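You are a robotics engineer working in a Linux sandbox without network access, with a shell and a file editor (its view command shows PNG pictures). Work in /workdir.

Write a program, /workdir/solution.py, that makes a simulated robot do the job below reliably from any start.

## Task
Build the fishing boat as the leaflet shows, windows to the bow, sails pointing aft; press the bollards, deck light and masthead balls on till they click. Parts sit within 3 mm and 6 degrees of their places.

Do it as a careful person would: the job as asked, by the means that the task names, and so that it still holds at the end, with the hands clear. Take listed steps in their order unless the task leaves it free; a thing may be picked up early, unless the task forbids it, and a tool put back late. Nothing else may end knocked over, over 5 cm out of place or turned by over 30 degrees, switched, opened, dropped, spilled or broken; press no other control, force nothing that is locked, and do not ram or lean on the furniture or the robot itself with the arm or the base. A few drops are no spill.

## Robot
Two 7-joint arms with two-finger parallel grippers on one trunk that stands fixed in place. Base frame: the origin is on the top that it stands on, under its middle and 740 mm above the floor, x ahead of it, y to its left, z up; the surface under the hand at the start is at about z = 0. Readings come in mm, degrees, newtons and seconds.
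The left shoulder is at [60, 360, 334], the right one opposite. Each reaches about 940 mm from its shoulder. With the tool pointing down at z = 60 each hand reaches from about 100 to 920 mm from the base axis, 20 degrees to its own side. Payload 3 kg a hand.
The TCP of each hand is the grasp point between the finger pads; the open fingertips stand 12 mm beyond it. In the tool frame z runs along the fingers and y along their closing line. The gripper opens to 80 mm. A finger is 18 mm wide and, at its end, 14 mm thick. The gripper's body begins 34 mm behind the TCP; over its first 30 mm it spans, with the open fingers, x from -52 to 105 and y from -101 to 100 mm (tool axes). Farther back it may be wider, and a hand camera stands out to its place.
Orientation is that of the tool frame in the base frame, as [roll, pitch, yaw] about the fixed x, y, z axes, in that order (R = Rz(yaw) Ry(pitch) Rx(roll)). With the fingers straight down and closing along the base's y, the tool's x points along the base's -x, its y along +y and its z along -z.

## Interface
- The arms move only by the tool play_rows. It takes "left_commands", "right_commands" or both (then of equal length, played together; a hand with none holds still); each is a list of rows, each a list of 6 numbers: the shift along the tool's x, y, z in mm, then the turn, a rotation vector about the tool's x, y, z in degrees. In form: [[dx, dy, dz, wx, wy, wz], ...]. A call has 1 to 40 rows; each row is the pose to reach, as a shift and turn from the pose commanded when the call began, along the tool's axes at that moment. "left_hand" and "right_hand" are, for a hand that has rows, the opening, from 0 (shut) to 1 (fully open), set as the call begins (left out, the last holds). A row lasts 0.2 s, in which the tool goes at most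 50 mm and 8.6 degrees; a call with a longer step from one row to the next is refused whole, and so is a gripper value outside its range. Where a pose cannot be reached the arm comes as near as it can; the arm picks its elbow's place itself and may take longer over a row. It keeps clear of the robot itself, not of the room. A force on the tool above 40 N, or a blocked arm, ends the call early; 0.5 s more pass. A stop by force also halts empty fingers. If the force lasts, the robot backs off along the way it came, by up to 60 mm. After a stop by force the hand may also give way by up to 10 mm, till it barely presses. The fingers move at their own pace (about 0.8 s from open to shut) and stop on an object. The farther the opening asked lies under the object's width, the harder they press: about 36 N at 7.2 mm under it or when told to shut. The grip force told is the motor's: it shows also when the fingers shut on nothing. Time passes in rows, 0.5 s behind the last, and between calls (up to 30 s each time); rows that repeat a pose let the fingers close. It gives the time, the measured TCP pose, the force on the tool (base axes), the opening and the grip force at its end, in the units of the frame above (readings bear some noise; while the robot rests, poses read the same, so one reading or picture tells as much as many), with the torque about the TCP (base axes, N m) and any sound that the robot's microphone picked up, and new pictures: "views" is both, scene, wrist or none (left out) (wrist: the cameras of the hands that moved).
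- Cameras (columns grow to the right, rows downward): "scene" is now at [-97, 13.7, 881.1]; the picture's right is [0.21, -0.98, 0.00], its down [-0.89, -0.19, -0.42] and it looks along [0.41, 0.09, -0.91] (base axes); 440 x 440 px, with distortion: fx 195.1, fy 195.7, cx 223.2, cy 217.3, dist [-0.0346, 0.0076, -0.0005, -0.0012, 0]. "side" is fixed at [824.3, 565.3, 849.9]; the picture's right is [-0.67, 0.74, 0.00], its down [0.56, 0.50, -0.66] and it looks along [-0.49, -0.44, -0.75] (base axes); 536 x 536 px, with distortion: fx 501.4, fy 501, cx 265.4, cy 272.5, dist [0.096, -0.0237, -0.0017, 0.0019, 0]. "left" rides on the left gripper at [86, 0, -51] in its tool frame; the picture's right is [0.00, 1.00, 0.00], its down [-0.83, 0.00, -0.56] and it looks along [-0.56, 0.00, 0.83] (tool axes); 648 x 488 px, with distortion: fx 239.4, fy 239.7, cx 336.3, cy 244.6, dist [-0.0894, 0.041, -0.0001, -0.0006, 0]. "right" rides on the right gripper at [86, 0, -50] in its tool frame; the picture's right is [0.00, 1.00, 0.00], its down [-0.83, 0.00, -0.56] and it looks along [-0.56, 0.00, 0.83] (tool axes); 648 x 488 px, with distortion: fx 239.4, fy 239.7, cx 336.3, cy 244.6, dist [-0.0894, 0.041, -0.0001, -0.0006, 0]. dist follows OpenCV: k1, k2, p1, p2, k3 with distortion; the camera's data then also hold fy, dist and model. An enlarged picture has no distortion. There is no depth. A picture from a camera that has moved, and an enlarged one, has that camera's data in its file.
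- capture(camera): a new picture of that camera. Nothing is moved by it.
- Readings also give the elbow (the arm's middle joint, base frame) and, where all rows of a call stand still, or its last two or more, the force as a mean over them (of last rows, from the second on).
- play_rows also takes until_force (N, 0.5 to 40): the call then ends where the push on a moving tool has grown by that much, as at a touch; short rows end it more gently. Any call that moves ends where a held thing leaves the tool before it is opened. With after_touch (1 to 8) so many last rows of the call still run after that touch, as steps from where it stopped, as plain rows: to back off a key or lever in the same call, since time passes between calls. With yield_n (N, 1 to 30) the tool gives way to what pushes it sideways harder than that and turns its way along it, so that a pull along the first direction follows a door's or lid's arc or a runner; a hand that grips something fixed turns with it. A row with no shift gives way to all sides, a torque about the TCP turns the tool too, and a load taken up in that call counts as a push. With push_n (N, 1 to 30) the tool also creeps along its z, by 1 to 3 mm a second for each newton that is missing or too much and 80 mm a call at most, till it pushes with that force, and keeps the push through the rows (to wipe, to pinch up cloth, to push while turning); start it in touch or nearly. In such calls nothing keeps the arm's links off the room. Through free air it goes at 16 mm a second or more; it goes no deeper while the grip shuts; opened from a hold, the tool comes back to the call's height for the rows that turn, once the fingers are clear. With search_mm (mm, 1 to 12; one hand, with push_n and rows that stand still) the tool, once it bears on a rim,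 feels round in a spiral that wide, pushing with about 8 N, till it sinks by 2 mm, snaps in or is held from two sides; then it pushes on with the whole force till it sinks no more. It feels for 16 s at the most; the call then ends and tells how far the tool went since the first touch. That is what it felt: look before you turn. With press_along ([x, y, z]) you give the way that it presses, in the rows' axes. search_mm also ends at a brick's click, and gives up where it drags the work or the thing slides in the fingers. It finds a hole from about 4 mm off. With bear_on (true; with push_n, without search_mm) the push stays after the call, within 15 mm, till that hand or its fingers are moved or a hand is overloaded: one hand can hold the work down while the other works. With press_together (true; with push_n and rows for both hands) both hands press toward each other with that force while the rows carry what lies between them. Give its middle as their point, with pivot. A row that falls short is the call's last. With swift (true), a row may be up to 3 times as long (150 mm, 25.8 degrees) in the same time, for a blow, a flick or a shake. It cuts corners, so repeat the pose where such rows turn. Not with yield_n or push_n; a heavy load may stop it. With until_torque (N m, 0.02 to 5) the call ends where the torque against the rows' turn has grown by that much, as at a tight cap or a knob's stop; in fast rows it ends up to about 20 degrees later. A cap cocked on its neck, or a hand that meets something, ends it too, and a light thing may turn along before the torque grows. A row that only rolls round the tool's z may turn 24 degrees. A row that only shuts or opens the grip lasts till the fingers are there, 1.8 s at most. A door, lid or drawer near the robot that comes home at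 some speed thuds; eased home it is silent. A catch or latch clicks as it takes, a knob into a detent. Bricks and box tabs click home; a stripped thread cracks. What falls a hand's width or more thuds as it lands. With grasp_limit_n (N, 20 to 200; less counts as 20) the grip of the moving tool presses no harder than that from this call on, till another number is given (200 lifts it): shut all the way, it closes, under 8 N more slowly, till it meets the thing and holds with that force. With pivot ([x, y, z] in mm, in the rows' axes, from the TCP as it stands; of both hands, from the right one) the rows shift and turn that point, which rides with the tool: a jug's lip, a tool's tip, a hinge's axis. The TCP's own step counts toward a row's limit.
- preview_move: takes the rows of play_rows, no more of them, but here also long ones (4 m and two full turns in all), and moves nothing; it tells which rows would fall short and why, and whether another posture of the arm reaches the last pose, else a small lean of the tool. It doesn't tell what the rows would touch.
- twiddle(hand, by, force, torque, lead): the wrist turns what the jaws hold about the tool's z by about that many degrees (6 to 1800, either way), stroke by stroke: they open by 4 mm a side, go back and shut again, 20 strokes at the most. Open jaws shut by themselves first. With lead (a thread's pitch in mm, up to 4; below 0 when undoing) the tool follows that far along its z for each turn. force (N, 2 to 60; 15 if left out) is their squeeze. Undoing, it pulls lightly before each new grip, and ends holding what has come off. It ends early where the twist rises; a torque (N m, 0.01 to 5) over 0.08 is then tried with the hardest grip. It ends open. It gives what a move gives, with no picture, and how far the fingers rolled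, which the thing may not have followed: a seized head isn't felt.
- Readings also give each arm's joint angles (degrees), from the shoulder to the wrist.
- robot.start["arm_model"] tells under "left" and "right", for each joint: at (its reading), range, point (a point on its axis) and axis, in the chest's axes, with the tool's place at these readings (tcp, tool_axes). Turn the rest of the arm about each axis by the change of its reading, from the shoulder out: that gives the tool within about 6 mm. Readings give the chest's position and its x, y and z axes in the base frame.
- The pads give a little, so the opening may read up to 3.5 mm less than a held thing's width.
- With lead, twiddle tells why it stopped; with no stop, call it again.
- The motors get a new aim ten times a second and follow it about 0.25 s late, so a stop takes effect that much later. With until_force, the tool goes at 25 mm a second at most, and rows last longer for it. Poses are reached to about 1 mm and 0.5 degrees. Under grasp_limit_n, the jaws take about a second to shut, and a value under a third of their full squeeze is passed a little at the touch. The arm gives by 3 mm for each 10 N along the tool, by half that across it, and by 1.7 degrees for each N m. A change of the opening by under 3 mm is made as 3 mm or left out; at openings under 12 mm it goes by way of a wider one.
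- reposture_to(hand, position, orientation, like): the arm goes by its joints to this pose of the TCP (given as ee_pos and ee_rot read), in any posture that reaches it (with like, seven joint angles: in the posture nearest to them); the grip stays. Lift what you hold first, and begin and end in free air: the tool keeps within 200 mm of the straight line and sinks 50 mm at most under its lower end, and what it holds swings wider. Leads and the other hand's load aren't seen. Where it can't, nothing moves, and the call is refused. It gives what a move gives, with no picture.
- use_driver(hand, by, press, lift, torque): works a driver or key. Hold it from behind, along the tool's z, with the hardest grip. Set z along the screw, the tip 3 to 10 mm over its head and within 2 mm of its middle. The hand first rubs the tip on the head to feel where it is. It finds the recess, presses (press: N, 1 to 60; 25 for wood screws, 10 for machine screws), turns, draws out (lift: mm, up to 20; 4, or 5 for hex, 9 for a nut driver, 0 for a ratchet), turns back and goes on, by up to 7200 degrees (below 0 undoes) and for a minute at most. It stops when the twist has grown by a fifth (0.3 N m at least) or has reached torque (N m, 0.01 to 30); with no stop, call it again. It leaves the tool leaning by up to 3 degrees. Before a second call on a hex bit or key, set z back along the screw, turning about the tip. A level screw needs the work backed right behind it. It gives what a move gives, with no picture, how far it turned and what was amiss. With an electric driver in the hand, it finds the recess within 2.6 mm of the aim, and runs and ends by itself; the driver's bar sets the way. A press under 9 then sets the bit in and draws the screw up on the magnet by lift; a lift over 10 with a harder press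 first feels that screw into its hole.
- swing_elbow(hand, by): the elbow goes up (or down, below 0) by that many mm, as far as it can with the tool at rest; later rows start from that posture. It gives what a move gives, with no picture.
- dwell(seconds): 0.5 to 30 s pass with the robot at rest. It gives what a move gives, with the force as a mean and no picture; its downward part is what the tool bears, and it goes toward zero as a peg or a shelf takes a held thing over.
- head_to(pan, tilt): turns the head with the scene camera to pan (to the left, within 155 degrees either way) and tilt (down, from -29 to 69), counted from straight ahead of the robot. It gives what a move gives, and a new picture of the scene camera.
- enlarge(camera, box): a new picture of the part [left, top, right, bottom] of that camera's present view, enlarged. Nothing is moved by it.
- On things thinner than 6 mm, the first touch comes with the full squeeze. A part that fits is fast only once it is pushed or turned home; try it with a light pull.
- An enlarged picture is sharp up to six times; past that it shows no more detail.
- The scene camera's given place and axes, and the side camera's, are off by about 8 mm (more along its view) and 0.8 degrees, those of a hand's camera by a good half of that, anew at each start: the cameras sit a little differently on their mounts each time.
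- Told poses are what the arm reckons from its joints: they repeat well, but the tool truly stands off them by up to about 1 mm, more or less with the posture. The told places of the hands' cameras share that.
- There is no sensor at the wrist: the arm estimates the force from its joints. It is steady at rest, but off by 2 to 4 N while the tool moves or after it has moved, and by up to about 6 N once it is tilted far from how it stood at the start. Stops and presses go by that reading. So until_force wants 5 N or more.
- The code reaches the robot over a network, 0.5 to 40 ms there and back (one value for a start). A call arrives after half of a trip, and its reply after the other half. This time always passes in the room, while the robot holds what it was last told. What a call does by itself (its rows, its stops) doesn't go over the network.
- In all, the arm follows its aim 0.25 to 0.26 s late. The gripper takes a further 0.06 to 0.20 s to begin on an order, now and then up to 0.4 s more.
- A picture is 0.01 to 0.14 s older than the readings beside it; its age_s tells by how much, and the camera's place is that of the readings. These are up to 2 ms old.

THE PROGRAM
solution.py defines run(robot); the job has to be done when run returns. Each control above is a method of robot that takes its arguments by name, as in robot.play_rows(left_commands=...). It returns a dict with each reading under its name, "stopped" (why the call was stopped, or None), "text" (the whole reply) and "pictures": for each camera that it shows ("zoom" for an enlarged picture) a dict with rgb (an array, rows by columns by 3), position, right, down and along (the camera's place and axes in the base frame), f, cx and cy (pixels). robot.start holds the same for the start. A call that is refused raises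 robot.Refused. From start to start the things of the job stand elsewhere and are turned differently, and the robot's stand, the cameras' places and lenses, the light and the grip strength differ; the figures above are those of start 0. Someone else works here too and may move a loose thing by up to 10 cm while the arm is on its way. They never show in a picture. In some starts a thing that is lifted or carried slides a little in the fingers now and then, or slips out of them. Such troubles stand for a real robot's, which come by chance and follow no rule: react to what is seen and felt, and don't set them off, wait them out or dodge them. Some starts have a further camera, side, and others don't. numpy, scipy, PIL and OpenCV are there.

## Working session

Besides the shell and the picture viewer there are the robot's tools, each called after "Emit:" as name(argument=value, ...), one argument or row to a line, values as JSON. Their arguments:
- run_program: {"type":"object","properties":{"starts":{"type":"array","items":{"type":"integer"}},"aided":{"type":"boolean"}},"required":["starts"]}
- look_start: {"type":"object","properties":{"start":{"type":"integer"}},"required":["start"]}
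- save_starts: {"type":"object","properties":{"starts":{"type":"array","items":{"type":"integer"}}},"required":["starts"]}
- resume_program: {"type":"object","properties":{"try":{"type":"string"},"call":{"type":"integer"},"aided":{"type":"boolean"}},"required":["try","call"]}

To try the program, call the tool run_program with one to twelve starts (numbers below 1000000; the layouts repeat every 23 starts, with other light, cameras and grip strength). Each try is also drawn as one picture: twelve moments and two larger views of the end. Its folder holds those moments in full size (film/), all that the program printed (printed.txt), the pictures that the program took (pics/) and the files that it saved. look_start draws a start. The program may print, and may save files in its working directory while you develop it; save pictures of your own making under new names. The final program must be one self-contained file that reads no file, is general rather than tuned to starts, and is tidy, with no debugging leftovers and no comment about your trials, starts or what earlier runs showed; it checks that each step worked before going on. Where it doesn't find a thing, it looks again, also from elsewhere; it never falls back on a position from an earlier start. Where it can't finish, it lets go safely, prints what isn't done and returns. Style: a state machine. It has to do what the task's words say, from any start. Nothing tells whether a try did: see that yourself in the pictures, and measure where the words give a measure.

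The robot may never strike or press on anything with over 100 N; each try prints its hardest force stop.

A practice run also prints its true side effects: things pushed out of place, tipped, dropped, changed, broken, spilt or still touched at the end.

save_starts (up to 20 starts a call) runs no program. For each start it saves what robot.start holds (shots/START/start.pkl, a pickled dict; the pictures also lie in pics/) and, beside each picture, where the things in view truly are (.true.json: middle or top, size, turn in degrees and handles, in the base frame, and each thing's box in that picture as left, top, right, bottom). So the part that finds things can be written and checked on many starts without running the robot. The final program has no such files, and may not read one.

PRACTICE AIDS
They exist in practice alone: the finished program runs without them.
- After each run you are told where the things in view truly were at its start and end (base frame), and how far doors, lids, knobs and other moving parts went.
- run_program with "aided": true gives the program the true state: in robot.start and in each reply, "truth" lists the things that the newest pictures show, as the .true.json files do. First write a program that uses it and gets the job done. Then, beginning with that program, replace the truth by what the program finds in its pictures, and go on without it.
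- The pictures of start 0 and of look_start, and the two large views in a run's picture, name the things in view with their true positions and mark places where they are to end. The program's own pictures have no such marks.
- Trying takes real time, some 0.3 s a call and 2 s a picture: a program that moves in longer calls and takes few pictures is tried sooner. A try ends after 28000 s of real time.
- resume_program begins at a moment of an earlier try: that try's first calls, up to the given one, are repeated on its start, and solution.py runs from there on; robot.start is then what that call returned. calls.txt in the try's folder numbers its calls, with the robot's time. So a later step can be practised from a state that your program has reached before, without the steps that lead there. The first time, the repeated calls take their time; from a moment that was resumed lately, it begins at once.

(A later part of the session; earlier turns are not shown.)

```bash
cd /workdir && bash dev/seg.sh 31_64 645 672 | cut -c1-150 | grep -v "==" | head -24; python3 dev/tt.py 31_64 600 660 "white sail"; cat dev/ev.py
```

```text
[645] r rows7 [-21.2 0 -72.9 0 0. 0 ] -> [411.9, 57.4, 90.2] F [1.6, -0.2, -1.2] w 78.6 0.1
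[645] transfer: right cost 28.2 (pick 10.5 place 17.7) w40/52 grip [-10.6 8.1 67. ] tilt 75 slant 15/75 q [ 53. 25. 2. 123. -30. 34. -70.] -> [ 46. -5
[645] transfer: left cost 19.2 (pick 8.3 place 9.7) w16/28 grip [ 1. 0 69.9] tilt 15 slant 15/15 q [ -13. 56. 110. 130. -44. 94. -148.] -> [116. -34. 
[647] r rows1 [0. 0 0. 0 0. 0.] right_hand=0.65 -> [397.1, 94.4, 92.3] F [-1.4, -0.5, 0.2] w 51.6 0.1
[649] find_again: (449.25 50.11 7.97 | yaw -121.1 lean 90)
[650] r rows4 [-10.4 -0.4 40.7 -0.3 -0.1 1.2] uf=10 -> [397.3, 94.9, 50.1] F [-0.7, -0.3, 0.5] w 51.6 0.1
[651] triangulate: 2 (449.21 50.17 7.39 | yaw -121.1 lean 90) [54.23, 11.27, 58.75]
[652] r rows8 [-8.8 -0.1 34.8 -0.1 0 -0.1] uf=10 -> [398.1, 94.8, 14.2] F [0.5, 0.3, 1.4] w 51.5 0.1
[653] triangulate: 3 (449.19 50.23 7.34 | yaw -121.1 lean 90) [62.75, 11.52, 23.92]
[654] r rows1 [0. 0 0. 0 0. 0.] right_hand=0 -> [397.9, 94.8, 14.3] F [0.9, -0.1, 0.3] w 14.9 35.1
[655] r rows1 [0. 0 0. 0 0. 0.] right_hand=0.65 -> [397.9, 94.8, 14.2] F [0.7, 0, 0.3] w 51.8 0.1
[655] BLOCKED the grip missed the part
[656] r rows7 [ 20. 0 -75. 0 0. 0.] -> [397.6, 94.1, 91.7] F [0, 1.3, -0.5] w 51.8 0.1
[656] transfer: right cost 27.9 (pick 10.2 place 17.7) w40/52 grip [-10.6 8.1 67. ] tilt 75 slant 15/75 q [ 54. 26. 1. 123. -28. 34. -70.] -> [ 46. -5
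[656] transfer: left cost 18.9 (pick 8.3 place 9.7) w16/28 grip [ 1. 0 69.9] tilt 15 slant 15/15 q [ -13. 56. 110. 130. -44. 94. -148.] -> [116. -34. 
[657] r rows1 [0. 0 0. 0 0. 0.] right_hand=0.65 -> [397.8, 94.2, 91.8] F [0.4, 1.4, -0.5] w 51.8 0.1
[659] identify: [473.4 75.2 12. ] r31
[660] find_again: (463.55 52.17 7.97 | yaw -133.3 lean 90)
[660] transfer: right cost 27.9 (pick 10.1 place 17.8) w40/52 grip [-10.6 8.1 67. ] tilt 75 slant 15/75 q [ 57. 30. -2. 116. -22. 39. -64.] -> [ 46. -
[660] transfer: left cost 18.9 (pick 8.3 place 9.7) w16/28 grip [ 1. 0 69.9] tilt 15 slant 15/15 q [ -13. 56. 110. 130. -44. 94. -148.] -> [116. -34. 
[662] r rows1 [0. 0 0. 0 0. 0.] right_hand=0.65 -> [422.4, 105.8, 89.7] F [0, 0.7, -0.4] w 51.8 0
[664] find_again: (463.43 52.27 7.97 | yaw -133.3 lean 90)
[665] r rows4 [-10.4 -0.6 38.3 -0.2 -0.1 0.1] uf=10 -> [422.7, 106.4, 50.6] F [0.6, 0.4, 0] w 51.8 0
[666] triangulate: 2 (463.56 52.36 7.31 | yaw -133.4 lean 90) [53.25, 11.52, 58.87]
31_64 600 white sa [247, 454, 48] y-80 t1 | 602 white sa [247, 454, 122] y-80 t1 | 603 white sa [218, 381, 12] y-16 t91 | 635 white sa [221, 382, 86] y-16 t91 | 636 white sa [291, 391, 232] y-142 t84 | 637 white sa [345, 285, 154] y-123 t87 | 638 white sa [431, 100, 133] y-122 t91 | 639 white sa [431, 100, 75] y-122 t91 | 641 white sa [431, 89, 80] y-122 t90 | 642 white sa [432, 91, 12] y-122 t91 | 643 white sa [431, 90, 7] y-122 t91 | 654 white sa [447, 84, 6] y-133 t95 | 655 white sa [454, 95, 5] y-134 t90
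# offline access to the looks of a run: looks(RUN) -> events; stage(e) -> (builder, hand, view) as at that look
import sys,io,os,collections; A=sys.argv[1:]; sys.argv=['x']; exec(open('/workdir/dev/replay.py').read().split("if __name__")[0])
LOG=io.StringIO()
class R: n=0; t=0; f=None
REC=R
calls_of=functools.cache(calls_of)
def runs(*specs): return [f'{int(d.split("/")[-1][:3])}_{d.split("start")[-1]}' for s in specs for d in sorted(glob.glob(f'/workdir/runs/{int(s.split("_")[0]):03d}_start{(s+"_*").split("_")[1]}'))]
@functools.cache
def looks(run):
    f=open(rundir(run)+'/events.pkl','rb'); out=[]
    while True:
        try: out.append(dict(pickle.load(f),run=run))
        except EOFError: return out
def at(run,call): return next(e for e in looks(run) if e['call']==call)
@functools.cache
def builder(run):
    F=Fake(run); F.by={c[0]:c for c in F.c}; b=Builder(F); b.fake=F; return b
class One:
    Refused=Exception
    def __init__(s,r): s.r=r
    def __getattr__(s,n): return lambda **k:s.r
def stage(e):
    b=builder(e['run']); W=b.world; by=restore(W,e); b.by=by
    for h in b.hands.values():
        d=e['hands'][h.name]; h.correction,h.mount,h.green=(np.array(d[k]) for k in('correction','mount','green'))
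        h.load=by.get(d['load']); h.grip=None if d['grip'] is None else np.array(d['grip']); W.postures[h.arm]=np.array(d['q']); W.openings[h.arm]=e['open'][h.name]
    b.todo=[s for s in STEPS if s.name not in e['done']]; b.scout.tumbled={s.kind for s in STEPS if s.name in e['tumbled']}
    h=next(h for h in b.hands.values() if h.name==e['by']); r=with_pics(e['run'],e['call'],b.fake.by[e['call']][3])
    h.robot=One(r); h.pose=np.eye(4)
    v=_look(h,*(() if h.name in r['pictures'] else (np.array([0.,0,200]),50))).balance(e['green']); v.call=e['call']
    return b,h,v
def truth_at(run,call):
    c=[c for c in calls_of(run) if c[0]<=call and isinstance(c[3],dict) and c[3].get('truth')]; return c[-1][3]['truth']
def crop(v,shape,poses,S=300,label='',grow=.62):
    px=v.project(carry(poses[0],shape.corners)); c=(px.min(0)+px.max(0))/2; r=np.ptp(px,axis=0).max()*grow; sc=min(S/2/r,6)
    im=draw(v,[(shape,p) for p in poses],sc)
    im=cv2.getRectSubPix(im,(S,S),tuple((c*sc).tolist())); cv2.putText(im,label,(3,14),0,.45,(255,255,0),1); return im
def sheet(ims,cols,path='/workdir/v/a.png'):
    ims=list(ims)
    while len(ims)%cols: ims.append(0*ims[0])
    cv2.imwrite(path,np.vstack([np.hstack(ims[i:i+cols]) for i in range(0,len(ims),cols)]))
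```

```bash
cd /workdir && bash dev/seg.sh 31_62 600 830 "==|transfer|measure_|BLOCK" | cut -c1-165 | sed -n 1,75p
```

```text
[604] == carry aft mast t=650
[607] measure_grip: [0, -0.1, 0, 0, -0.1, 0] share 0.68 0.72 part (285.03 126.48 122.93 | yaw -30 lean 0.3)
[607] == sight aft mast t=653
[609] measure_seat: (285.07 126.17 62.38 | yaw -90.2 lean 0) hull (284.50 -9.40 0.32 | yaw -90.2 lean 0)
[609] == aim aft mast t=653
[611] measure_grip: [0, 0, 0, 0, 0, 0] share 0.66 0.70 part (285.09 126.07 99.74 | yaw -30 lean 0.2)
[611] == set_on aft mast t=656
[613] == let_go aft mast t=660
[615] == check aft mast t=663
[616] measure_fitted: 1 cover 0.96 share 0.67 off [0.37, 0, -0.03] [0.1, 0, 0]
[619] measure_fitted: 2 cover 0.96 share 0.67 off [0.36, 0.11, -0.06] [0, 0.2, 0]
[619] == plan mast collar t=665
[619] transfer: left cost 19.2 (pick 10.3 place 8.9) w19/31 grip [-1. 0 14.8] tilt 15 slant 15/15 q [ 70. 3. 7. 158. -34. 27. -41.] -> [ 66. 10. -1. 117. 1. 68. 3.] 
[619] == approach mast collar t=665
[625] == take mast collar t=671
[631] == carry mast collar t=678
[635] measure_grip: [0, 0, 0.1, 0, 0, 0] share 0.60 0.60 part (284.97 -112.31 228.02 | yaw 119.8 lean 0)
[635] == sight mast collar t=683
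[638] measure_seat: (284.96 -111.67 85.28 | yaw -90.1 lean 0.2) hull (285.24 -8.93 0.32 | yaw -90.1 lean 0)
[638] == aim mast collar t=684
[640] measure_grip: [0, 0, 0, 0, 0, 0] share 0.64 0.64 part (284.35 -112.20 205.15 | yaw 119.8 lean 0)
[640] == set_on mast collar t=686
[642] == let_go mast collar t=691
[644] == check mast collar t=693
[645] measure_fitted: 1 cover 0.54 share 0.50 off [0.19, -0.06, 3.51] [0.1, 0.2, 0]
[648] measure_fitted: 2 cover 0.61 share 0.68 off [0.7, 0.08, 0.18] [0, 0.3, 0]
[648] == plan orange sail t=696
[648] transfer: right cost 8.6 (pick 4.3 place 3.4) w16/28 grip [0 0 86.] tilt 0 slant 0/0 q [ 30. 56. 59. 84. -50. 68. 30.] -> [ 50. -38. -2. 157. -1. 61. -41.] z 1
[648] == approach orange sail t=696
[656] == take orange sail t=708
[662] == carry orange sail t=718
[666] measure_grip: [0.1, 0, 0.2, 0.1, 0.1, -0.1] share 0.75 0.77 part (285.01 -111.82 227.65 | yaw -90.1 lean 0.1)
[666] == sight orange sail t=724
[669] measure_seat: (283.40 -106.12 101.19 | yaw -89.4 lean 0.1) hull (282.32 -3.44 0.23 | yaw -89.4 lean 0)
[669] == aim orange sail t=726
[671] measure_grip: [0.1, 0, 0.1, 0.1, -0.1, 0.1] share 0.80 0.80 part (283.11 -105.94 205.69 | yaw -89.5 lean 0.3)
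[671] == set_on orange sail t=728
[681] measure_grip: [0, 0, -0.1, 0.2, 0.1, -0.1] share 0.32 0.39 part (281.80 -107.30 195.92 | yaw -89.5 lean 0.4)
[691] measure_grip: [0, 0.1, 0, 0.2, 0.1, 0] share 0.25 0.33 part (281.53 -106.13 192.38 | yaw -89.5 lean 0.4)
[691] == lift_off orange sail t=744
[692] == sight orange sail t=746
[695] measure_seat: (283.21 -106.42 101.09 | yaw -89.4 lean 0.2) hull (282.25 -3.72 0.12 | yaw -89.4 lean 0)
[695] == aim orange sail t=747
[697] measure_grip: [0, -0.1, 0, 0.1, 0, -0.2] share 0.29 0.33 part (282.60 -105.18 205.47 | yaw -89.7 lean 0.2)
[697] == set_on orange sail t=749
[708] measure_grip: [0, 0.1, 0, 0.2, 0.1, -1.1] share 0.37 0.34 part (283.52 -103.09 191.68 | yaw -90.8 lean 0.7)
[708] == lift_off orange sail t=759
[709] == sight orange sail t=760
[712] measure_seat: (283.37 -106.26 101.02 | yaw -89.5 lean 0.3) hull (282.51 -3.80 0.05 | yaw -89.5 lean 0)
[712] == aim orange sail t=762
[714] measure_grip: [0, -0.1, 0, 0, 0, 0.4] share 0.37 0.37 part (283.09 -108.03 205.45 | yaw -88.9 lean 0.3)
[714] == set_on orange sail t=764
[724] measure_grip: [0, 0, 0, 0.1, 0, 0] share 0.36 0.37 part (283.36 -109.81 195.90 | yaw -88.8 lean 0.5)
[724] == lift_off orange sail t=773
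[725] == sight orange sail t=775
[728] measure_seat: (283.87 -106.40 100.95 | yaw -89.4 lean 0.4) hull (282.54 -3.78 -0.02 | yaw -89.4 lean 0)
[728] == aim orange sail t=776
[730] measure_grip: [0, 0, 0, 0, 0, 1.2] share 0.35 0.31 part (283.48 -106.66 205.26 | yaw -88.1 lean 0.2)
[730] == set_on orange sail t=778
[740] measure_grip: [0, 0, 0, 0, -0.1, -0.1] share 0.37 0.37 part (282.99 -106.02 195.80 | yaw -88.2 lean 0.4)
[740] == lift_off orange sail t=786
[741] == sight orange sail t=788
[744] measure_seat: (283.75 -106.37 100.88 | yaw -89.4 lean 0.1) hull (282.62 -3.81 -0.10 | yaw -89.4 lean 0)
[744] == aim orange sail t=790
[746] measure_grip: [0, 0, 0, 0, 0.1, 0.7] share 0.41 0.40 part (285.87 -105.87 205.23 | yaw -88.9 lean 0.1)
[746] == set_on orange sail t=792
[755] measure_grip: [0, 0, 0, 0, 0.1, 0.4] share 0.41 0.41 part (286.47 -107.46 195.89 | yaw -88.5 lean 0.2)
[755] == lift_off orange sail t=800
[756] == sight orange sail t=801
[759] measure_seat: (283.64 -106.44 100.84 | yaw -89.4 lean 0.2) hull (282.62 -3.70 -0.14 | yaw -89.4 lean 0)
[759] == aim orange sail t=803
[761] measure_grip: [0, 0, 0, 0, 0.1, 0.6] share 0.38 0.39 part (283.65 -104.17 205.64 | yaw -89.0 lean 0.2)
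[761] == set_on orange sail t=804
[770] measure_grip: [0, 0, 0, 0, 0.1, -0.3] share 0.39 0.39 part (282.86 -105.55 195.63 | yaw -89.3 lean 0.3)
[770] == lift_off orange sail t=812
```

```bash
cd /workdir && bash dev/seg.sh 31_62 648 692 | cut -c1-150 | grep -v "rows1 \[.* 1.4\]" | sed -n 3,40p; python3 dev/tt.py 31_62 560 700 "hull" "mast" "green side lamp" "mast collar"; python3 - <<'E'
exec(open('/workdir/dev/ev.py').read())
_print(sorted({t['name'] for c in calls_of('31_62') if isinstance(c[3],dict) for t in c[3].get('truth') or []}))
E
```

```text
[648] transfer: right cost 8.6 (pick 4.3 place 3.4) w16/28 grip [0 0 86.] tilt 0 slant 0/0 q [ 30. 56. 59. 84. -50. 68. 30.] -> [ 50. -38. -2. 157. -1
[648] == approach orange sail t=696
[654] r rows1 [0. 0 0. 0 0. 0.] right_hand=0.35 -> [283.0, 313.6, 173.0] F [-0.3, -1.4, 1.8] w 27.9 0.1
[656] find_again: (283.55 314.34 12.01 | yaw -112.8 lean 0.1)
[656] == take orange sail t=708
[657] r rows4 [-0.4 0.4 40.3 0.1 0 -0.1] uf=10 -> [283.2, 314.1, 132.9] F [0.8, -0.7, 2.1] w 27.9 0.1
[658] triangulate: 2 (282.78 312.81 12.56 | yaw -112.9 lean 0.8) [1.27, -0.32, 120.56]
[659] r rows7 [ 0 -0.3 34.6 0 0.8 0 ] uf=10 -> [283.1, 314.5, 98.3] F [0.9, -1.3, 2.0] w 27.9 0
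[660] triangulate: 3 (282.77 312.86 12.22 | yaw -112.9 lean 0.9) [0.56, 0.23, 86.1]
[661] r rows1 [0. 0 0. 0 0. 0.] right_hand=0 -> [283.2, 314.3, 98.0] F [0.4, -1.9, 2.6] w 15.2 36.7
[662] r rows7 [ 1.2 -0.5 -75.3 0 0. 0 ] uf=14 -> [284.1, 313.8, 173.7] F [-0.1, -1.1, -1.5] w 15.2 36.9
[662] == carry orange sail t=718
[666] measure_grip: [0.1, 0, 0.2, 0.1, 0.1, -0.1] share 0.75 0.77 part (285.01 -111.82 227.65 | yaw -90.1 lean 0.1)
[666] == sight orange sail t=724
[667] r rows3 [-25. 0 0 0. 0 0.] uf=10 -> [285.0, -86.8, 313.2] F [-1.4, -3.3, 0.2] w 15.2 37.2
[669] measure_seat: (283.40 -106.12 101.19 | yaw -89.4 lean 0.1) hull (282.32 -3.44 0.23 | yaw -89.4 lean 0)
[669] == aim orange sail t=726
[670] r rows4 [19.4 1.7 22. 0.2 -0.1 -0.8] uf=14 -> [283.4, -105.8, 291.6] F [0.2, 0.1, 2.2] w 15.2 37.0
[671] measure_grip: [0.1, 0, 0.1, 0.1, -0.1, 0.1] share 0.80 0.80 part (283.11 -105.94 205.69 | yaw -89.5 lean 0.3)
[671] == set_on orange sail t=728
[672] r rows6 [0 0 8. 0 0. 0.] uf=7 -> [283.3, -105.4, 287.6] F [-0.2, -0.7, 3.9] w 15.2 36.9 stopped in row 6 (right hand): the force on the tool cha
[673] r rows1 [0.1 0.1 1.4 0 0. 0 ] -> [283.4, -105.3, 287.5] F [0, -1.0, 5.3] w 15.2 36.9
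[674] r rows1 [0.2 0 1.4 0 0. 0 ] -> [284.1, -105.6, 287.3] F [-0.3, -1.6, 10.2] w 15.2 36.6
[675] r rows1 [0.3 0.1 1.4 0 0. 0 ] -> [283.6, -106.0, 287.2] F [-0.8, -0.5, 11.6] w 15.2 37.1
[676] r rows1 [0.1 0.2 1.4 0 0. 0 ] -> [283.2, -105.9, 286.6] F [0.2, -0.2, 12.0] w 15.2 36.7
[677] r rows1 [0. 0 1.4 0 0. 0 ] -> [283.7, -105.8, 285.1] F [-0.8, 0.5, 13.1] w 15.2 37.0
[678] r rows1 [-0.1 0.2 1.4 0 0. 0 ] -> [283.6, -105.3, 284.5] F [-1.9, 0.8, 15.6] w 15.2 37.6
[679] r rows1 [-0.1 0.3 1.4 0 0. 0 ] -> [283.3, -104.6, 283.8] F [0.1, 0.3, 17.3] w 15.2 37.0
[681] measure_grip: [0, 0, -0.1, 0.2, 0.1, -0.1] share 0.32 0.39 part (281.80 -107.30 195.92 | yaw -89.5 lean 0.4)
[682] r rows24 [ 0 0.1 94. 0 0. 0 ] uf=7 -> [282.9, -106.0, 279.4] F [-1.1, 0, 3.7] w 15.2 36.7 stopped in row 3 (right hand): the force on the tool c
[683] r rows1 [0. 0.2 1.4 0 0. 0 ] -> [282.1, -105.9, 279.3] F [-0.8, -1.0, 3.9] w 15.2 36.3
[684] r rows1 [0.2 0.2 1.4 0 0. 0 ] -> [282.6, -105.6, 279.1] F [-1.4, -1.1, 8.0] w 15.2 36.9
[685] r rows1 [0.2 0.2 1.4 0 0. 0 ] -> [282.3, -105.9, 279.1] F [-0.8, -0.9, 10.2] w 15.2 36.9
[686] r rows1 [0.2 0.2 1.4 0 0. 0 ] -> [282.1, -105.9, 279.0] F [-0.6, -0.8, 12.6] w 15.2 37.0
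[687] r rows1 [0.1 0.1 1.4 0 0. 0 ] -> [282.7, -105.1, 278.3] F [0.2, -0.6, 15.6] w 15.2 37.1
[688] r rows1 [0.1 0 1.4 0 0. 0 ] -> [282.9, -105.4, 278.1] F [0.1, -0.5, 16.2] w 15.2 36.3
[689] r rows1 [0.1 0 1.4 0 0. 0 ] -> [283.3, -105.2, 277.6] F [0.1, 1.2, 19.8] w 15.2 37.2
[690] r rows1 [0 -0.1 -6.4 0 0. 0 ] -> [282.1, -106.2, 278.4] F [0.1, 1.4, 6.1] w 15.2 37.2
31_62 634 mast [285, -112, 132] y-76 t0 | 634 mast col [285, -112, 237] y-37 t1 | 635 green si [264, 33, 137] y41 t0 | 635 mast [285, 126, 132] y-164 t0 | 636 mast col [297, -133, 237] y-37 t1 | 639 mast col [284, -112, 214] y-37 t1 | 641 mast col [284, -112, 206] y-37 t1 | 642 mast [285, -112, 132] y-76 t0 | 642 mast col [284, -113, 169] y-37 t0 | 643 green si [264, 33, 137] y41 t0 | 643 mast [285, 126, 132] y-164 t0 | 643 mast col [285, -112, 94] y-39 t0 | 676 mast [285, -115, 132] y-76 t2 | 679 mast [285, -118, 131] y-77 t6
['boat hull', 'cabin roof', 'deck light', 'deckhouse', 'green side lamp', 'mast', 'mast collar', 'orange fish load', 'orange sail', 'red side lamp', 'smokestack', 'teal fish load', 'wheelhouse', 'white sail', 'winch drum']
```

```bash
cd /workdir && grep -E "calibrate:" runs/031_start62/log.txt | cut -c1-200; grep -E "measure_seat|transfer: (left|right)" runs/031_start62/log.txt | awk '/transfer/{h=$3} /measure_seat/{print h, $0}' | sed -E 's/ +/ /g; s/measure_seat: \([^)]*\)//' | head -22 | cut -c1-90; grep -nE "^\[(66[5-9]|654|655)\]" runs/031_start62/log.txt | cut -c1-170
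```

```text
[16]   calibrate: right (284.19 -9.11 0.00 | yaw -90.1 lean 0.0) corr [-0.21, -0.03, -4.71] [-0.35, 0.22, -0.14] mount [86.81, -0.91, -50.43] 5.4s
[38]   calibrate: left (284.80 -9.60 -0.00 | yaw -90.1 lean 0.0) corr [0.12, 2.87, 2.4] [-0.33, 0.35, -0.56] mount [88.44, -1.36, -51.08] 5.1s
left [76]  hull (284.38 -9.18 -0.46 | yaw -90.0 lean 0.0) 0.1s
right [106]  hull (284.44 -9.86 -0.54 | yaw -90.0 lean 0.0) 0.1s
right [112]  hull (284.29 -9.40 -0.44 | yaw -90.0 lean 0.0) 0.1s
right [144]  hull (284.34 -9.70 -0.28 | yaw -90.2 lean 0.0) 0.1s
right [179]  hull (284.64 -9.37 -0.17 | yaw -90.1 lean 0.0) 0.1s
right [207]  hull (284.85 -9.14 -0.12 | yaw -90.0 lean 0.0) 0.1s
left [234]  hull (284.16 -9.22 -0.04 | yaw -90.3 lean 0.0) 0.1s
left [260]  hull (285.57 -9.32 -0.12 | yaw -90.2 lean 0.0) 0.1s
left [289]  hull (285.09 -9.91 -0.01 | yaw -89.9 lean 0.0) 0.1s
right [314]  hull (284.18 -6.46 -0.02 | yaw -90.3 lean 0.0) 0.1s
right [327]  hull (284.29 -6.77 0.07 | yaw -90.1 lean 0.0) 0.1s
right [342]  hull (284.37 -7.04 0.21 | yaw -90.1 lean 0.0) 0.1s
left [494]  hull (285.16 -9.04 0.09 | yaw -89.6 lean 0.0) 0.1s
right [530]  hull (284.56 -9.33 0.12 | yaw -89.9 lean 0.0) 0.1s
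left [556]  hull (284.71 -9.66 0.30 | yaw -90.1 lean 0.0) 0.1s
right [584]  hull (284.80 -8.94 0.40 | yaw -90.0 lean 0.0) 0.1s
left [609]  hull (284.50 -9.40 0.32 | yaw -90.2 lean 0.0) 0.1s
left [638]  hull (285.24 -8.93 0.32 | yaw -90.1 lean 0.0) 0.2s
right [669]  hull (282.32 -3.44 0.23 | yaw -89.4 lean 0.0) 0.2s
right [695]  hull (282.25 -3.72 0.12 | yaw -89.4 lean 0.0) 0.2s
right [712]  hull (282.51 -3.80 0.05 | yaw -89.5 lean 0.0) 0.2s
right [728]  hull (282.54 -3.78 -0.02 | yaw -89.4 lean 0.0) 0.2s
956:[655]   track: rack True (345.06 368.88 0.00 | yaw -113.1 lean 0.0) 0.1s
967:[666]   measure_grip: [0.1, 0.0, 0.2, 0.1, 0.1, -0.1] share 0.75 0.77 part (285.01 -111.82 227.65 | yaw -90.1 lean 0.1) 0.8s
968:[666] == sight orange sail t=724
970:[668]   track: hull True (282.26 -3.36 0.32 | yaw -89.4 lean 0.0) 0.1s
971:[669]   measure_seat: (283.40 -106.12 101.19 | yaw -89.4 lean 0.1) hull (282.32 -3.44 0.23 | yaw -89.4 lean 0.0) 0.2s
972:[669] == aim orange sail t=726
```

```bash
cd /workdir && cat src/i_scout.py
```

```text
# ---------------------------------------------------------------- finding things

ON_TABLE = (3, 3, 0, 0, 0, 4)       # how freely a fit may move a thing that rests on the table
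SPOT_HEIGHT = 12.0                  # how high over its floor the middle of an unknown part is taken to be
RAKE = 1.4                          # about how many degrees a mast leans aft under its sail


@dataclass
class Sighting:
    """A pose found in a picture, with how well the colours (cover) and the edges (share) agree."""

    kind: Kind
    pose: np.ndarray
    cover: float
    share: float

    @property
    def score(self):
        return self.cover + self.share

    @property
    def credible(self):
        return self.cover > 0.4 and self.share > 0.3 and self.score > 0.95


def settle(view, kind, matches, tries=3):
    """Fits the edges for the best few colour matches that differ in their turn; the best Sighting."""
    sightings, taken = [], []
    for cover, pose in matches:
        if cover < max(0.25, matches[0][0] - 0.2) or len(taken) == tries:
            break
        if all(np.linalg.norm(spin_of(inverse(other) @ pose)) > 25 for other in taken):
            taken.append(pose)
            upright_round = not kind.period and lean_of(pose) % 180 < 1
            spread = np.multiply(ON_TABLE, [1, 1, 1, 1, 1, not upright_round])
            pose, share = refine([view], kind.shape, pose, spread, about=kind.shape.middle)
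            sightings.append(Sighting(kind, pose, cover, share))
    return max(sightings, key=lambda sighting: sighting.score, default=Sighting(kind, matches[0][1], 0.0, 0.0))


def ringed(view, sighting):
    """How much of what the picture shows close round a sighting is bare table."""
    shape, middle = sighting.kind.shape, carry(sighting.pose, sighting.kind.shape.middle)
    rim = view.ground(view.project(carry(sighting.pose, shape.corners)), middle[2]) - middle
    ways = circle(1, 0, count=48)
    ring = middle + ways * ((rim @ ways.T).max(0)[:, None] + 3)
    ring = ring[view.shows(ring, view.screens, 3)]
    return (view.sample(view.mask("table"), ring).sum() + 1) / (len(ring) + 2)


def coverage(views, kind, pose):
    """How much of what the pictures would show of a part in that pose has its colours."""
    points, coloured = carry(pose, kind.shape.surface(2.5)), []
    for view in views:
        coloured += list(view.sample(view.mask(*kind.colours), points[view.shows(points, view.screens, 0.5)]))
    return sum(coloured) / (len(coloured) + 5)


def facing(views, kind, pose):
    """Above 0 where the pictures show a part's tokens as in that pose, below 0 where they show it end for end."""
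    vote, ways = 0.0, ((pose, 1), (kind.flipped(pose), -1))
    for view, (middle, normal), (placed, way) in itertools.product(views, kind.tokens, ways):
        points = carry(placed, middle + np.cross(normal, grid(*[(-1.3, 1.3)] * 3)))
        frontal = max(unit(view.eye - points[0]) @ placed[:3, :3] @ normal - 0.15, 0)
        walled = view.sample(view.mask(kind.colours[0]), points)
        vote += way * frontal * np.mean(view.shows(points, view.screens, 1) * (1 - 2 * walled))
    return vote


def faced(views, part, pose):
    """The pose, turned end for end if the part's tokens say so; in doubt, the way that it was known to stand."""
    if not part.kind.flip:
        return pose
    ends = 2 * (part.kind.flip == UPENDED)
    known = 0 if part.pose is None else 0.1 * round(pose[:3, ends] @ part.pose[:3, ends])
    return part.kind.flipped(pose) if facing(views, part.kind, pose) + known < 0 else pose


def leaning(view, kind, pose):
    """How a mast or a sail, which stands about at that pose, leans in its play."""
    turns = grid(span(2, 1), span(2, 1), span(4 * kind.swivels, 2))
    shifts = grid(span(2.5, 0.5), span(2.5, 0.5), [0.0])
    away = np.hypot(np.linalg.norm(turns * [1, 1, 0.4], axis=1)[:, None], np.linalg.norm(shifts, axis=1))
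    poses = [pose @ frame(rotation=spin(turn)) for turn in turns]
    return search(view, kind.shape, poses, shifts, 1 / (1 + 0.03 * away))


def examine(view, kind, point, reach, rests, floor=0.0):
    """The best Sighting of a part that lies on that floor in one of the rests, its middle seen about at the point."""
    best, pixel = None, view.project(point)
    for rest, period in rests:
        at = [*view.ground(pixel, floor + carry(rest, kind.shape.middle)[2])[:2], floor]
        poses = [frame(at, yaw) @ rest for yaw in np.arange(0, period or 1, 6 if kind.shape.radius < 55 else 3)]
        sighting = settle(view, kind, sweep(view, kind.shape, kind.colours, poses, reach), 4)
        if best is None or sighting.score > best.score + 0.12:
            best = sighting
        if best.score > 1.7:
            break
    return best


class Scout:
    """Keeps the world up to date from the cameras' pictures."""

    def __init__(self, robot, world):
        self.robot, self.world = robot, world
        self.axes = np.arange(-100.0, 900, 10), np.arange(-850.0, 850, 10)
        self.cells = grid(*self.axes, [0.0])
        self.seen = np.zeros(len(self.cells), bool)     # cells of the table that a camera has had in free view
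        self.bare = np.zeros(len(self.cells), bool)     # those that showed the table's own colour
        self.searched = np.zeros(len(self.cells), bool)     # those that a hand's camera has seen from near by
        self.strangers = []                             # spots that were looked at closely and are no part
        self.tumbled = set()                            # the kinds of parts that may lie any way up
        self.lost = set()                               # the steps whose parts have gone missing
        self.head_correction = np.eye(4)

    def balanced(self, view, green=TABLE_GREEN):
        """Balances a wide picture by the table in it."""
        some = self.cells[::7][self.world.on_table(self.cells[::7], 80)]
        some = some[view.shows(some, self.world.screens(), 10)]
        return view.balance(np.median(view.sample(view.rgb, some), 0) if len(some) > 25 else green)

    def head_view(self, picture):
        view = View(picture, self.head_correction)
        view.robot = [self.world.beads(arm) for arm in self.world.arms]
        return self.balanced(view)

    def head_zoom(self):
        """The table as the head sees it, enlarged."""
        whole = View(self.robot.start["pictures"]["scene"])
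        (near, right), (far, left) = self.world.table
        pixels = whole.project(grid([near + 100, far], [right - 40, left + 40], [0.0]))
        size = whole.size * min(1, np.max(np.ptp(pixels, axis=0) / whole.size))
        corner = np.clip((pixels.min(0) + pixels.max(0) - size) / 2, 0, whole.size - size)
        box = np.r_[corner, corner + size].round().astype(int).tolist()
        return self.head_view(self.robot.enlarge(camera="scene", box=box)["pictures"]["zoom"])

    def measure_table(self, view, reach):
        """Moves the table's far, left and right edges to where its colour ends, if that shows in the picture."""
        table, screens = self.world.table, self.world.screens()
        for corner, axis in ((1, 0), (1, 1), (0, 1)):
            across = table[corner, axis] + (2 * corner - 1) * span(reach, 2)
            along = np.arange(table[0, 1 - axis] + 100, table[1, 1 - axis] - 30, 15)
            points = grid(along, across, [0.0])[:, [1 - axis, axis, 2]].reshape(len(along), -1, 3)
            green = view.sample(view.mask("table"), points) & view.frames(points, 3)
            green = ndimage.binary_opening(green, np.ones((1, 10)))
            last = len(across) - 1 - green[:, ::-1].argmax(1)
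            lines = np.flatnonzero(last < len(across) - 5)
            lines = lines[view.shows(points[lines, last[lines] + 4], screens, 6)]
            ends = across[last[lines]]
            alike = np.abs(ends[:, None] - ends) < 7
            if len(ends) and alike.sum(1).max() >= 7:
                table[corner, axis] = np.median(ends[alike[alike.sum(1).argmax()]])

    def find_furniture(self, view):
        """Finds the hull, the leaflet and the rack anywhere on the table; tells whether all three were there."""
        world = self.world
        middle = np.r_[world.table.mean(0), 0]
        for thing, yaws in ((world.hull, span(177, 6)), (world.leaflet, span(40, 4)), (world.rack, span(177, 6))):
            known = [other for other in (world.hull, world.leaflet) if other.pose is not None and other is not thing]
            view.screens = [(other.shape, other.pose) for other in known + world.fixtures]
            at, allowed = middle, None if thing is world.leaflet else world.on_table
            for reach in (500, 40):
                poses = [frame(at, yaw) for yaw in yaws]
                matches = sweep(view, thing.shape, thing.kind.colours, poses, reach, allowed)
                at = matches[0][1][:3, 3]
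            cover, pose = matches[0]
            pose = search(view, thing.shape, [pose @ frame(yaw=yaw) for yaw in span(5, 1)],
                          grid(span(16, 2), span(16, 2), [0.0]))
            sighting = settle(view, thing.kind, [(cover, pose), *matches])
            if not sighting.credible:
                return False
            thing.put(sighting.pose)
            thing.evidence = 0.0
        world.rack.put(max((world.rack.pose @ frame(yaw=yaw) for yaw in (0, 180)), key=self.rack_likeness(view)))
        return True

    def rack_likeness(self, view):
        """A measure of how well the rack, with what it holds, agrees with the picture in a given pose."""
        riders = self.world.riders(self.world.rack)

        def likeness(pose):
            on_rack = [np.eye(4), *(rider.local for rider in riders[1:])]
            return fit([(view, rider.shape) for rider in riders],
                       lambda x: [inverse(view.pose) @ pose @ nudge(x) @ local for local in on_rack],
                       (3, 3, 1e-3, 1e-3, 1e-3, 2), (3, 2))[1]

        return likeness

    def realign(self, view, hull):
        """Takes the hull's pose as a hand's camera has measured it, and corrects the head's findings by that."""
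        error = (hull[:3, 3] - self.world.hull.pose[:3, 3]) * [1, 1, 0]
        view.pose = shifted(view.pose, error)
        self.head_correction = inverse(view.told) @ view.pose
        self.world.hull.put(hull)
        self.world.table += error[:2]
        for thing in (self.world.rack, self.world.leaflet):
            thing.put(shifted(thing.pose, error))

    def track(self, view, thing):
        """Measures one of the large things anew. None: too little of it is in view; else whether it was there."""
        view.screens = self.world.screens([thing])
        points = carry(thing.pose, Sight(view, thing.shape, inverse(view.pose) @ thing.pose).points)
        if len(points) < 100 or np.linalg.eigvalsh(np.cov(points[:, :2].T))[0] < 18 ** 2:
            return None
        before = refine([view], thing.shape, thing.pose, np.zeros(6), (2,))[1]
        pose = search(view, thing.shape, [thing.pose @ frame(yaw=yaw) for yaw in span(2, 1)],
                      grid(span(14, 2), span(14, 2), [0.0]))
        pose, share = refine([view], thing.shape, pose, ON_TABLE, (4, 3, 2))
        evidence = share * len(points)
        seen = view.project(carry(pose @ inverse(thing.pose), points)) - view.project(points)
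        moved = share > max(0.45, before + 0.1) and (before < 0.4 or np.abs(seen).max(1).mean() > 2.5)
        if moved and (evidence > 0.8 * thing.evidence or (share > 0.65 and evidence > 250)):
            thing.put(pose)
            thing.evidence = evidence
        thing.evidence = max(thing.evidence, before * len(points))
        return max(share, before) > 0.3

    def note_bare(self, view):
        """Notes which cells the picture shows bare; returns those that it shows from well above."""
        rays = self.cells - view.eye
        shown = np.flatnonzero(np.linalg.norm(rays[:, :2], axis=1) < -1.2 * rays[:, 2])
        shown = shown[view.shows(self.cells[shown], self.world.screens(self.world.clutter), 6)]
        self.seen[shown] = True
        self.bare[shown] |= view.sample(view.mask("table"), self.cells[shown])
        return shown

    def next_target(self, hints):
        """The point of the table that is most worth a look, or None once all of it has been searched.

        hints: (point, how far round it a missing part may well be).
        """
        world = self.world
        left = np.flatnonzero(~self.searched & world.on_table(self.cells, 20) & (self.cells[:, 0] > 0))
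        laden = [*world.riders(world.hull), *world.riders(world.rack)] if self.missing() else []
        left = left[~screened(4000 * UP, self.cells[left], world.screens(laden), 8)]
        if not len(left):
            return None
        worth = np.zeros(len(self.cells))
        for point, reach in hints:
            away = np.linalg.norm(self.cells[left] - point * [1, 1, 0], axis=1)
            worth[left] += reach ** -2 / (1 + (away / reach) ** 4)
        worth *= np.where(self.bare, 1, 5)
        worth = ndimage.gaussian_filter(worth.reshape(len(self.axes[0]), -1), 7).ravel()
        target = self.cells[left[worth[left].argmax()]]
        self.searched |= np.linalg.norm(self.cells - target, axis=1) < 45
        return target

    def start_over(self):
        """Forgets where it has looked."""
        self.searched[:] = False
        self.strangers = []

    def map_clutter(self):
        """Takes what covers the table and is nothing known for an obstacle, and trusts the rest to be free."""
        world = self.world
        covered = np.flatnonzero(self.seen & ~self.bare & world.on_table(self.cells, 15))
        covered = covered[~screened(4000 * UP, self.cells[covered], world.screens(world.clutter), 22)]
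        image = np.isin(np.arange(len(self.cells)), covered).reshape(len(self.axes[0]), -1)
        labels, count = ndimage.label(ndimage.binary_opening(image, np.ones((3, 3))))
        world.clutter = []
        for label in range(1, count + 1):
            points = (self.cells[labels.ravel() == label, None, :2] + grid([-8, 8], [-8, 8])).reshape(-1, 2)
            outline = cv2.convexHull(points.astype(np.float32))[:, 0]
            world.clutter.append(fixture([prism(outline, 0, min(110.0, 1.5 * np.ptp(points, axis=0).max()))]))
        world.unknown = 0.0

    def loose(self, hand=None):
        """The parts that are not on the rack, on the boat or in that hand."""
        return [part for part in self.world.parts.values()
                if part.parent is None and (hand is None or part is not hand.load)]

    def missing(self):
        """The steps whose parts have been lost and not found again."""
        return [step for step in STEPS if step in self.lost and self.world.parts[step].pose is None]

    def forget_moved(self, view, hand):
        """Forgets the place of a loose part where the picture shows the bare table instead."""
        for part in self.loose(hand):
            if part.pose is not None and np.linalg.norm(part.pose[:3, 3] - view.eye) < 450:
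< truncated lines 282-314 >
...opening(view.mask(step.kind.colours[0]), np.ones((4, 4)))[::2, ::2]
            found += self.patches(view, coloured, floor, lambda points, under=thing: screened(
                4000 * UP, points - (SPOT_HEIGHT + 4) * UP, [(under.shape, under.pose)], -2))
        return found

    def rests(self, kind):
        """The ways in which a loose part of that kind may lie."""
        if kind in self.tumbled or STANDS not in kind.ways:
            return kind.rests
        return kind.rests[:1 + kind.ways.index(STANDS)]

    def identify(self, hand, point, radius):
        """Looks closely at a spot, and notes the part that lies there; tells whether there was one."""
        view, floor = hand.look(point, 1.1 * radius + 12), round(point[2] - SPOT_HEIGHT)
        view.screens = self.world.screens([*self.loose(hand), *self.world.clutter])
        around = point + grid(span(radius + 2, 1), span(radius + 2, 1), [0.0])
        around = around[view.shows(around, self.world.screens(self.world.clutter))]
        kinds = [step.kind for step in self.missing()] if floor else [part.kind for part in self.loose(hand)]
        sightings = [examine(view, kind, point, 6 + max(0.4 * kind.shape.radius, radius - 0.7 * kind.shape.radius),
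                             self.rests(kind), floor)
                     for kind in dict.fromkeys(kinds) if view.sample(view.mask(kind.colours[0]), around).sum() > 25]
        best = max(sightings, key=lambda sighting: sighting.score, default=None)
        if best is None or not best.credible or (best.share < 0.45 if floor else ringed(view, best) < 0.6):
            return False
        if best.kind is MAST and best.share < 0.6:      # one long edge will match almost anything
            return False

        def doubt(part):
            """It is the part known to lie there, else a missing one, else the nearest, which has been moved."""
            return 12 if part.pose is None else gap(part.pose, best.pose)

        part = min((part for part in self.loose(hand) if part.kind is best.kind), key=doubt)
        if doubt(part) < 140:
            part.put(faced([view], part, best.pose))
        return doubt(part) < 140

    def look_at_pegs(self, hand, wide):
        """Looks whether a lost part has dropped on to its peg on the rack or on the boat."""
        world = self.world
        for step in self.missing():
            part, homes = world.parts[step], [(world.hull.pose @ frame(step.seat), world.hull)]
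            for home, parent in homes + ([(world.rack.pose @ frame(step.racked), world.rack)] if step.racked else []):
                top = carry(home, [part.shape.high * UP])
                if part.pose is None and np.linalg.norm(top - wide.eye) < 450 and wide.shows(top, margin=15)[0]:
                    part.put(home, parent)
                    sighting = self.measure_fitted([self.close_view(hand, part, 30)], step, home)
                    if sighting.cover < 0.25 or sighting.share < 0.5:
                        part.local = part.parent = None

    def wide(self, hand):
        view = self.balanced(hand.look(), hand.green)
        hand.green = view.green
        return view

    def scan(self, hand, view=None):
        """Takes in what a hand's camera shows; tells whether the hull and the rack still stand where they stood."""
        world = self.world
        view = view or self.wide(hand)
        steady = [self.track(view, thing) for thing in (world.hull, world.rack, world.leaflet)]
        if False in steady[:2]:
            return False
        self.measure_table(view, 40)
        self.forget_moved(view, hand)
        self.look_at_pegs(hand, view)
        tried = list(self.strangers)
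        spots = self.spots(view)
        while spots:
            point, radius = spots.pop(0)
            if all(np.linalg.norm(point - other) + abs(radius - size) > 8 + size / 4 for other, size in tried):
                tried.append((point, radius))
                if not self.identify(hand, point, radius):
                    self.strangers.append((point, radius))
                elif radius > 20:
                    spots = self.spots(view)
        shown = self.note_bare(view)
        self.searched[shown] |= self.bare[shown]
        return True

    def close_view(self, hand, part, margin=8.0):
        """An enlarged picture of a part, with everything else as screens."""
        view = hand.look(carry(part.pose, part.shape.corners), margin)
        view.screens = self.world.screens([part, *self.world.clutter])
        return view

    def find_again(self, hand, part):
        """Measures a part from close by; returns the view, or None, forgetting its place, if it isn't there."""
        view = self.close_view(hand, part, 16)
        if part.parent is None:
            lowest = carry(part.pose, part.shape.corners)[:, 2].min()
            rests = sorted(self.rests(part.kind), key=lambda rest: rest[0][2, :3] @ part.pose[2, :3] < 0.7)
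            sighting = examine(view, part.kind, carry(part.pose, part.shape.middle), 12, rests,
                               min((0.0, RACK_TOP, DECK), key=lambda floor: abs(floor - lowest)))
            pose, found = faced([view], part, sighting.pose), sighting.credible
        else:
            yaws = span(24 if part.kind.period else 0, 3)
            pose = search(view, part.shape, [part.pose @ frame(yaw=yaw) for yaw in yaws],
                          grid(span(4, 0.5), span(4, 0.5), [0.0]), 1 / (1 + 0.01 * np.sqrt(np.abs(yaws))[:, None]))
            pose, share = refine([view], part.shape, pose, (1, 1, 0.3, 1, 1, 3 if part.kind.period else 0))
            found = share > 0.35
        if not found:
            part.local = part.parent = None
            return None
        part.put(pose, part.parent)
        return view

    @staticmethod
    def triangulate(views, part, pose):
        """A part's pose, height included, from views at several distances; None if the last shows it gone."""
        turn = 3 if part.kind.period or lean_of(pose) > 45 else 0
        lean = 0.05 if part.parent is None else 1.0
        pose, _ = refine(views, part.shape, pose, (1.5, 1.5, 1, lean, lean, turn), (8, 5, 3, 2, 2), part.shape.middle)
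        hidden = len(Sight(views[-1], part.shape, inverse(views[-1].pose) @ pose).points) < 30
        share = refine(views[-1:], part.shape, pose, (0.7, 0.7, 0.7, 0, 0, 0), (8, 4, 2))[1]
        return pose if hidden or share > 0.25 else None

    def measure_grip(self, hand, pressed=False):
        """Looks at the held part, since it may have sagged or swung between the pads, or been pressed up.

        A small part that has slid towards the camera looks much as if it had sagged, which is far likelier.
        """
        view, part = self.close_view(hand, hand.load), hand.load
        shape, before = part.shape, part.pose
        pads = view.tool @ PAD_MIDDLE
        level = unit(np.cross(pads[:3, 1], UP))
        pads[:3, :3] = np.c_[level, pads[:3, 1], np.cross(level, pads[:3, 1])]
        size, lever = min(shape.radius / 40, 1) ** 2, max(0.4, shape.radius / 45)
        swings, twists = span(20 * size, 1 / lever), span(15 * part.kind.swivels, 1.5)
        slides = grid(span(8 * size, 0.5), [0], span(5, 0.5) + (4.5 if pressed else -3))
        turns = np.r_[lever * swings / size, 0.3 * twists]
        odds = 1 / (1 + 0.04 * np.hypot(np.hypot(slides[:, 0] / size, 0.5 * slides[:, 2]), turns[:, None]))
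        poses = [*(pads @ frame(rotation=spin([0, swing, 0])) @ inverse(pads) @ before for swing in swings),
                 *(before @ frame(yaw=twist) for twist in twists)]
        spread = (0.4 * size, 0.5, 0.4, 0.5 * size, size, 2 if part.kind.swivels else 0.5 if part.kind.period else 0.01)
        fits, moved = [], search(view, shape, poses, slides @ pads[:3, :3].T, odds)
        for pose, widths in (before, (4, 3, 2)), (moved, (6, 4, 3, 2)):
            x, share = fit([(view, shape)], lambda y: [inverse(view.pose) @ pads @ nudge(y) @ inverse(pads) @ pose],
                           spread, widths)
            fits.append((pads @ nudge(x) @ inverse(pads) @ pose, share))
        pose, share = fits[1] if fits[1][1] > max(fits[0][1] + 0.08, 0.4) else fits[0]
        hand.grip = inverse(pose) @ view.tool
        hand.stand(view.tool)

    def measure_seat(self, hand, step, wide):
        """The pose in which the held part will sit, from the hull or from the part that is to carry it."""
        world = self.world
        view = hand.look(carry(world.hull.pose, np.add(step.seat, step.slide * UP)), 0.6 * step.kind.shape.radius + 20)
        wide.screens = view.screens = world.screens([world.hull])
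        hull, _ = refine([wide], HULL.shape, world.hull.pose, (2, 2, 1, 0.1, 0.1, 1), (3, 2, 2), step.seat)
        shifts = grid(span(5, 0.5), span(5, 0.5), [0.0])
        hull = search(view, HULL.shape, [hull], shifts, 1 / (1 + 0.05 * np.linalg.norm(shifts, axis=1)))
        world.hull.put(refine([view], HULL.shape, hull, (0.3, 0.3, 0, 0, 0, 0), (4, 3, 2))[0])
        if step.on:
            carrier = world.parts[step.on]
            carrier.local = frame(step.on.seat, yaw_of(carrier.local))
            if step.kind is BALL:
                self.measure_lean(view, step.on)
            wide.screens = view.screens = world.screens([carrier])
            spread = (0.5, 0.5, 0.3, 0.1, 0.1, 2) if carrier.kind.period else (0.2, 0.2, 0.1, 0.7, 0.7, 0)
            carrier.put(refine([wide, view], carrier.shape, carrier.pose, spread, (10, 7, 5, 3, 2, 2))[0], world.hull)
        return world.seat(step)

    def measure_lean(self, view, mast):
        """Finds how far its sail's weight has pulled a mast aft, in the play of the socket."""
        world, rigging = self.world, next(step for step in STEPS if step.on is mast and step.racked)
        bottom, canvas = rigging.seat[2] - mast.seat[2], world.parts[rigging]
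        shape = rigged_mast_shape(bottom, bottom + canvas.shape.high[2])
        view.screens = world.screens([world.parts[mast], canvas])
        leans = grid(span(2.25, 0.75), span(2.25, 0.75), [0.0])
        poses = [world.hull.pose @ frame(mast.seat, rotation=spin(lean - [0, RAKE, 0])) for lean in leans]
        pose = search(view, shape, poses, grid(span(0.8, 0.4), span(0.8, 0.4), [0.0]),
                      1 / (1 + 0.04 * np.linalg.norm(leans, axis=1, keepdims=True)))
        pose, _ = refine([view], shape, pose, (0.3, 0.3, 0.1, 0.5, 0.5, 0), (5, 3, 2))
        world.parts[mast].put(pose, world.hull)
        canvas.put(pose @ frame(bottom * UP, yaw_of(canvas.local)), world.hull)

    def measure_fitted(self, views, step, seat):
        """Fits a part to the pictures: in that seat, unless it clearly stands proud, turned or tipped."""
        part, kind, shape = self.world.parts[step], step.kind, step.kind.shape
        seat = aligned(kind, seat, part.pose)
        yaws, heights = span(180 if kind.period == 360 else 0, 3), np.arange(0, min(step.slide, 25) + 2, 0.5)
        odds = 1 / (1 + np.hypot(0.01 * heights, np.minimum(0.004 * np.abs(yaws), 0.05)[:, None]))
        turned = [seat @ frame(yaw=yaw) @ frame(rotation=spin([0, -RAKE * kind.swivels, 0])) for yaw in yaws]
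        poses = [search(views[-1], shape, turned, np.zeros((1, 3)), odds[:, :1]) if kind.swivels else seat,
                 search(views[-1], shape, turned, np.outer(heights, UP), odds)]
        if step.racked:
            poses = [leaning(views[-1], kind, pose) for pose in poses]
        for axis in () if kind.pegged else circle(1, 0, count=4):
            tipped = [frame(rotation=spin(axis * lean)) for lean in range(7, 21, 2)]
            tipped = [seat @ shifted(pose, -carry(pose, shape.corners)[:, 2].min() * UP) for pose in tipped]
            poses.append(search(views[-1], shape, tipped, np.outer(span(4, 0.5), seat[:3, :3] @ np.cross(axis, UP))))
        sightings = []
        for pose in [part.pose] * (len(views) - 1) + poses:
            pose, _ = refine(views, shape, pose, (0.4, 0.4, 0.5, 0.4, 0.4, 2 if kind.period else 0))
            shares = [refine([view], shape, pose, (0.4, 0.4, 0.2, 0, 0, 0), (4, 2))[1] for view in views]
            shown = [len(Sight(view, shape, inverse(view.pose) @ pose).points) + 1e-3 for view in views]
            sightings.append(Sighting(kind, pose, coverage(views, kind, pose), np.average(shares, weights=shown)))
        best = sightings[np.argmax([sighting.score + 0.15 * (k < len(views)) for k, sighting in enumerate(sightings)])]
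        part.put(faced(views, part, best.pose), part.parent)
        return best


def calibrate(hand, hull, hull_views, finger_views):
    """Finds how the hand's camera truly sits, from pictures of the hull and of the open fingers.

    Returns the hull's pose, or None if the pictures don't agree.
    """
    seen = []
    for view in hull_views:
        pose = search(view, HULL.shape, [hull @ frame(yaw=yaw) for yaw in span(3, 1)],
                      grid(span(36, 2), span(36, 2), span(12, 6)))
        seen.append(inverse(view.pose) @ refine([view], HULL.shape, pose, (5, 5, 5, 1, 1, 2))[0])
    start = hull_views[0].pose @ seen[0]
    start = frame(start[:3, 3] * [1, 1, 0], yaw_of(start))
    hull_pairs = [(view, HULL.shape) for view in hull_views]
    finger_pairs = [(view, FINGER) for view in finger_views for _ in range(2)]

    def hulls(x):
        return [inverse(view.told @ nudge(x)) @ start @ nudge(x[6:]) for view in hull_views]

    def fingers(x):
        return [inverse(hand.mount @ nudge(x)) @ frame(x[12:15]) @ pose
                for pose in finger_poses(80 + x[15])] * len(finger_views)

    def misses(x, tips=()):
        corners = HULL.shape.corners[::25]
        return np.concatenate([x / spread,
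                               *((carry(a, corners) - carry(b, corners)).ravel() for a, b in zip(hulls(x), seen)),
                               *(300 * (unit(finger[:3, 3]) - unit(tip)) for finger, tip in zip(fingers(x), tips))])

    spread = np.array([6, 6, 6, 1, 1, 1, 10, 10, 0.7, 0.1, 0.1, 3, 0.35, 0.35, 0.35, 0.4])
    x = least_squares(misses, np.zeros(len(spread)), loss="soft_l1").x
    tips = []
    for (view, _), finger in zip(finger_pairs, fingers(x)):
        view.robot = []
        shifts = grid(span(10, 0.4), span(10, 0.4), [0.0]) @ view.pose[:3, :3].T
        tips.append(carry(inverse(view.pose), search(view, FINGER, [view.pose @ finger], shifts)[:3, 3]))
    x = least_squares(misses, x, loss="soft_l1", args=(tips,)).x
    x, _ = fit(hull_pairs + finger_pairs, lambda y: hulls(y) + fingers(y), spread, (6, 5, 4, 3, 2, 2), x)
    checks = [*zip(hull_pairs, hulls(x)), *zip(finger_pairs, fingers(x))]
    shares = [fit([pair], lambda _, pose=pose: [pose], [1.0], (2,))[1] for pair, pose in checks]
    if min(min(shares[:len(hull_pairs)]), np.median(shares[len(hull_pairs):])) < 0.4:
        return None
    hand.correction, hand.mount = nudge(x), frame(-x[12:15]) @ hand.mount
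    pose = start @ nudge(x[6:])
    return frame(pose[:3, 3] * [1, 1, 0], yaw_of(pose))
```

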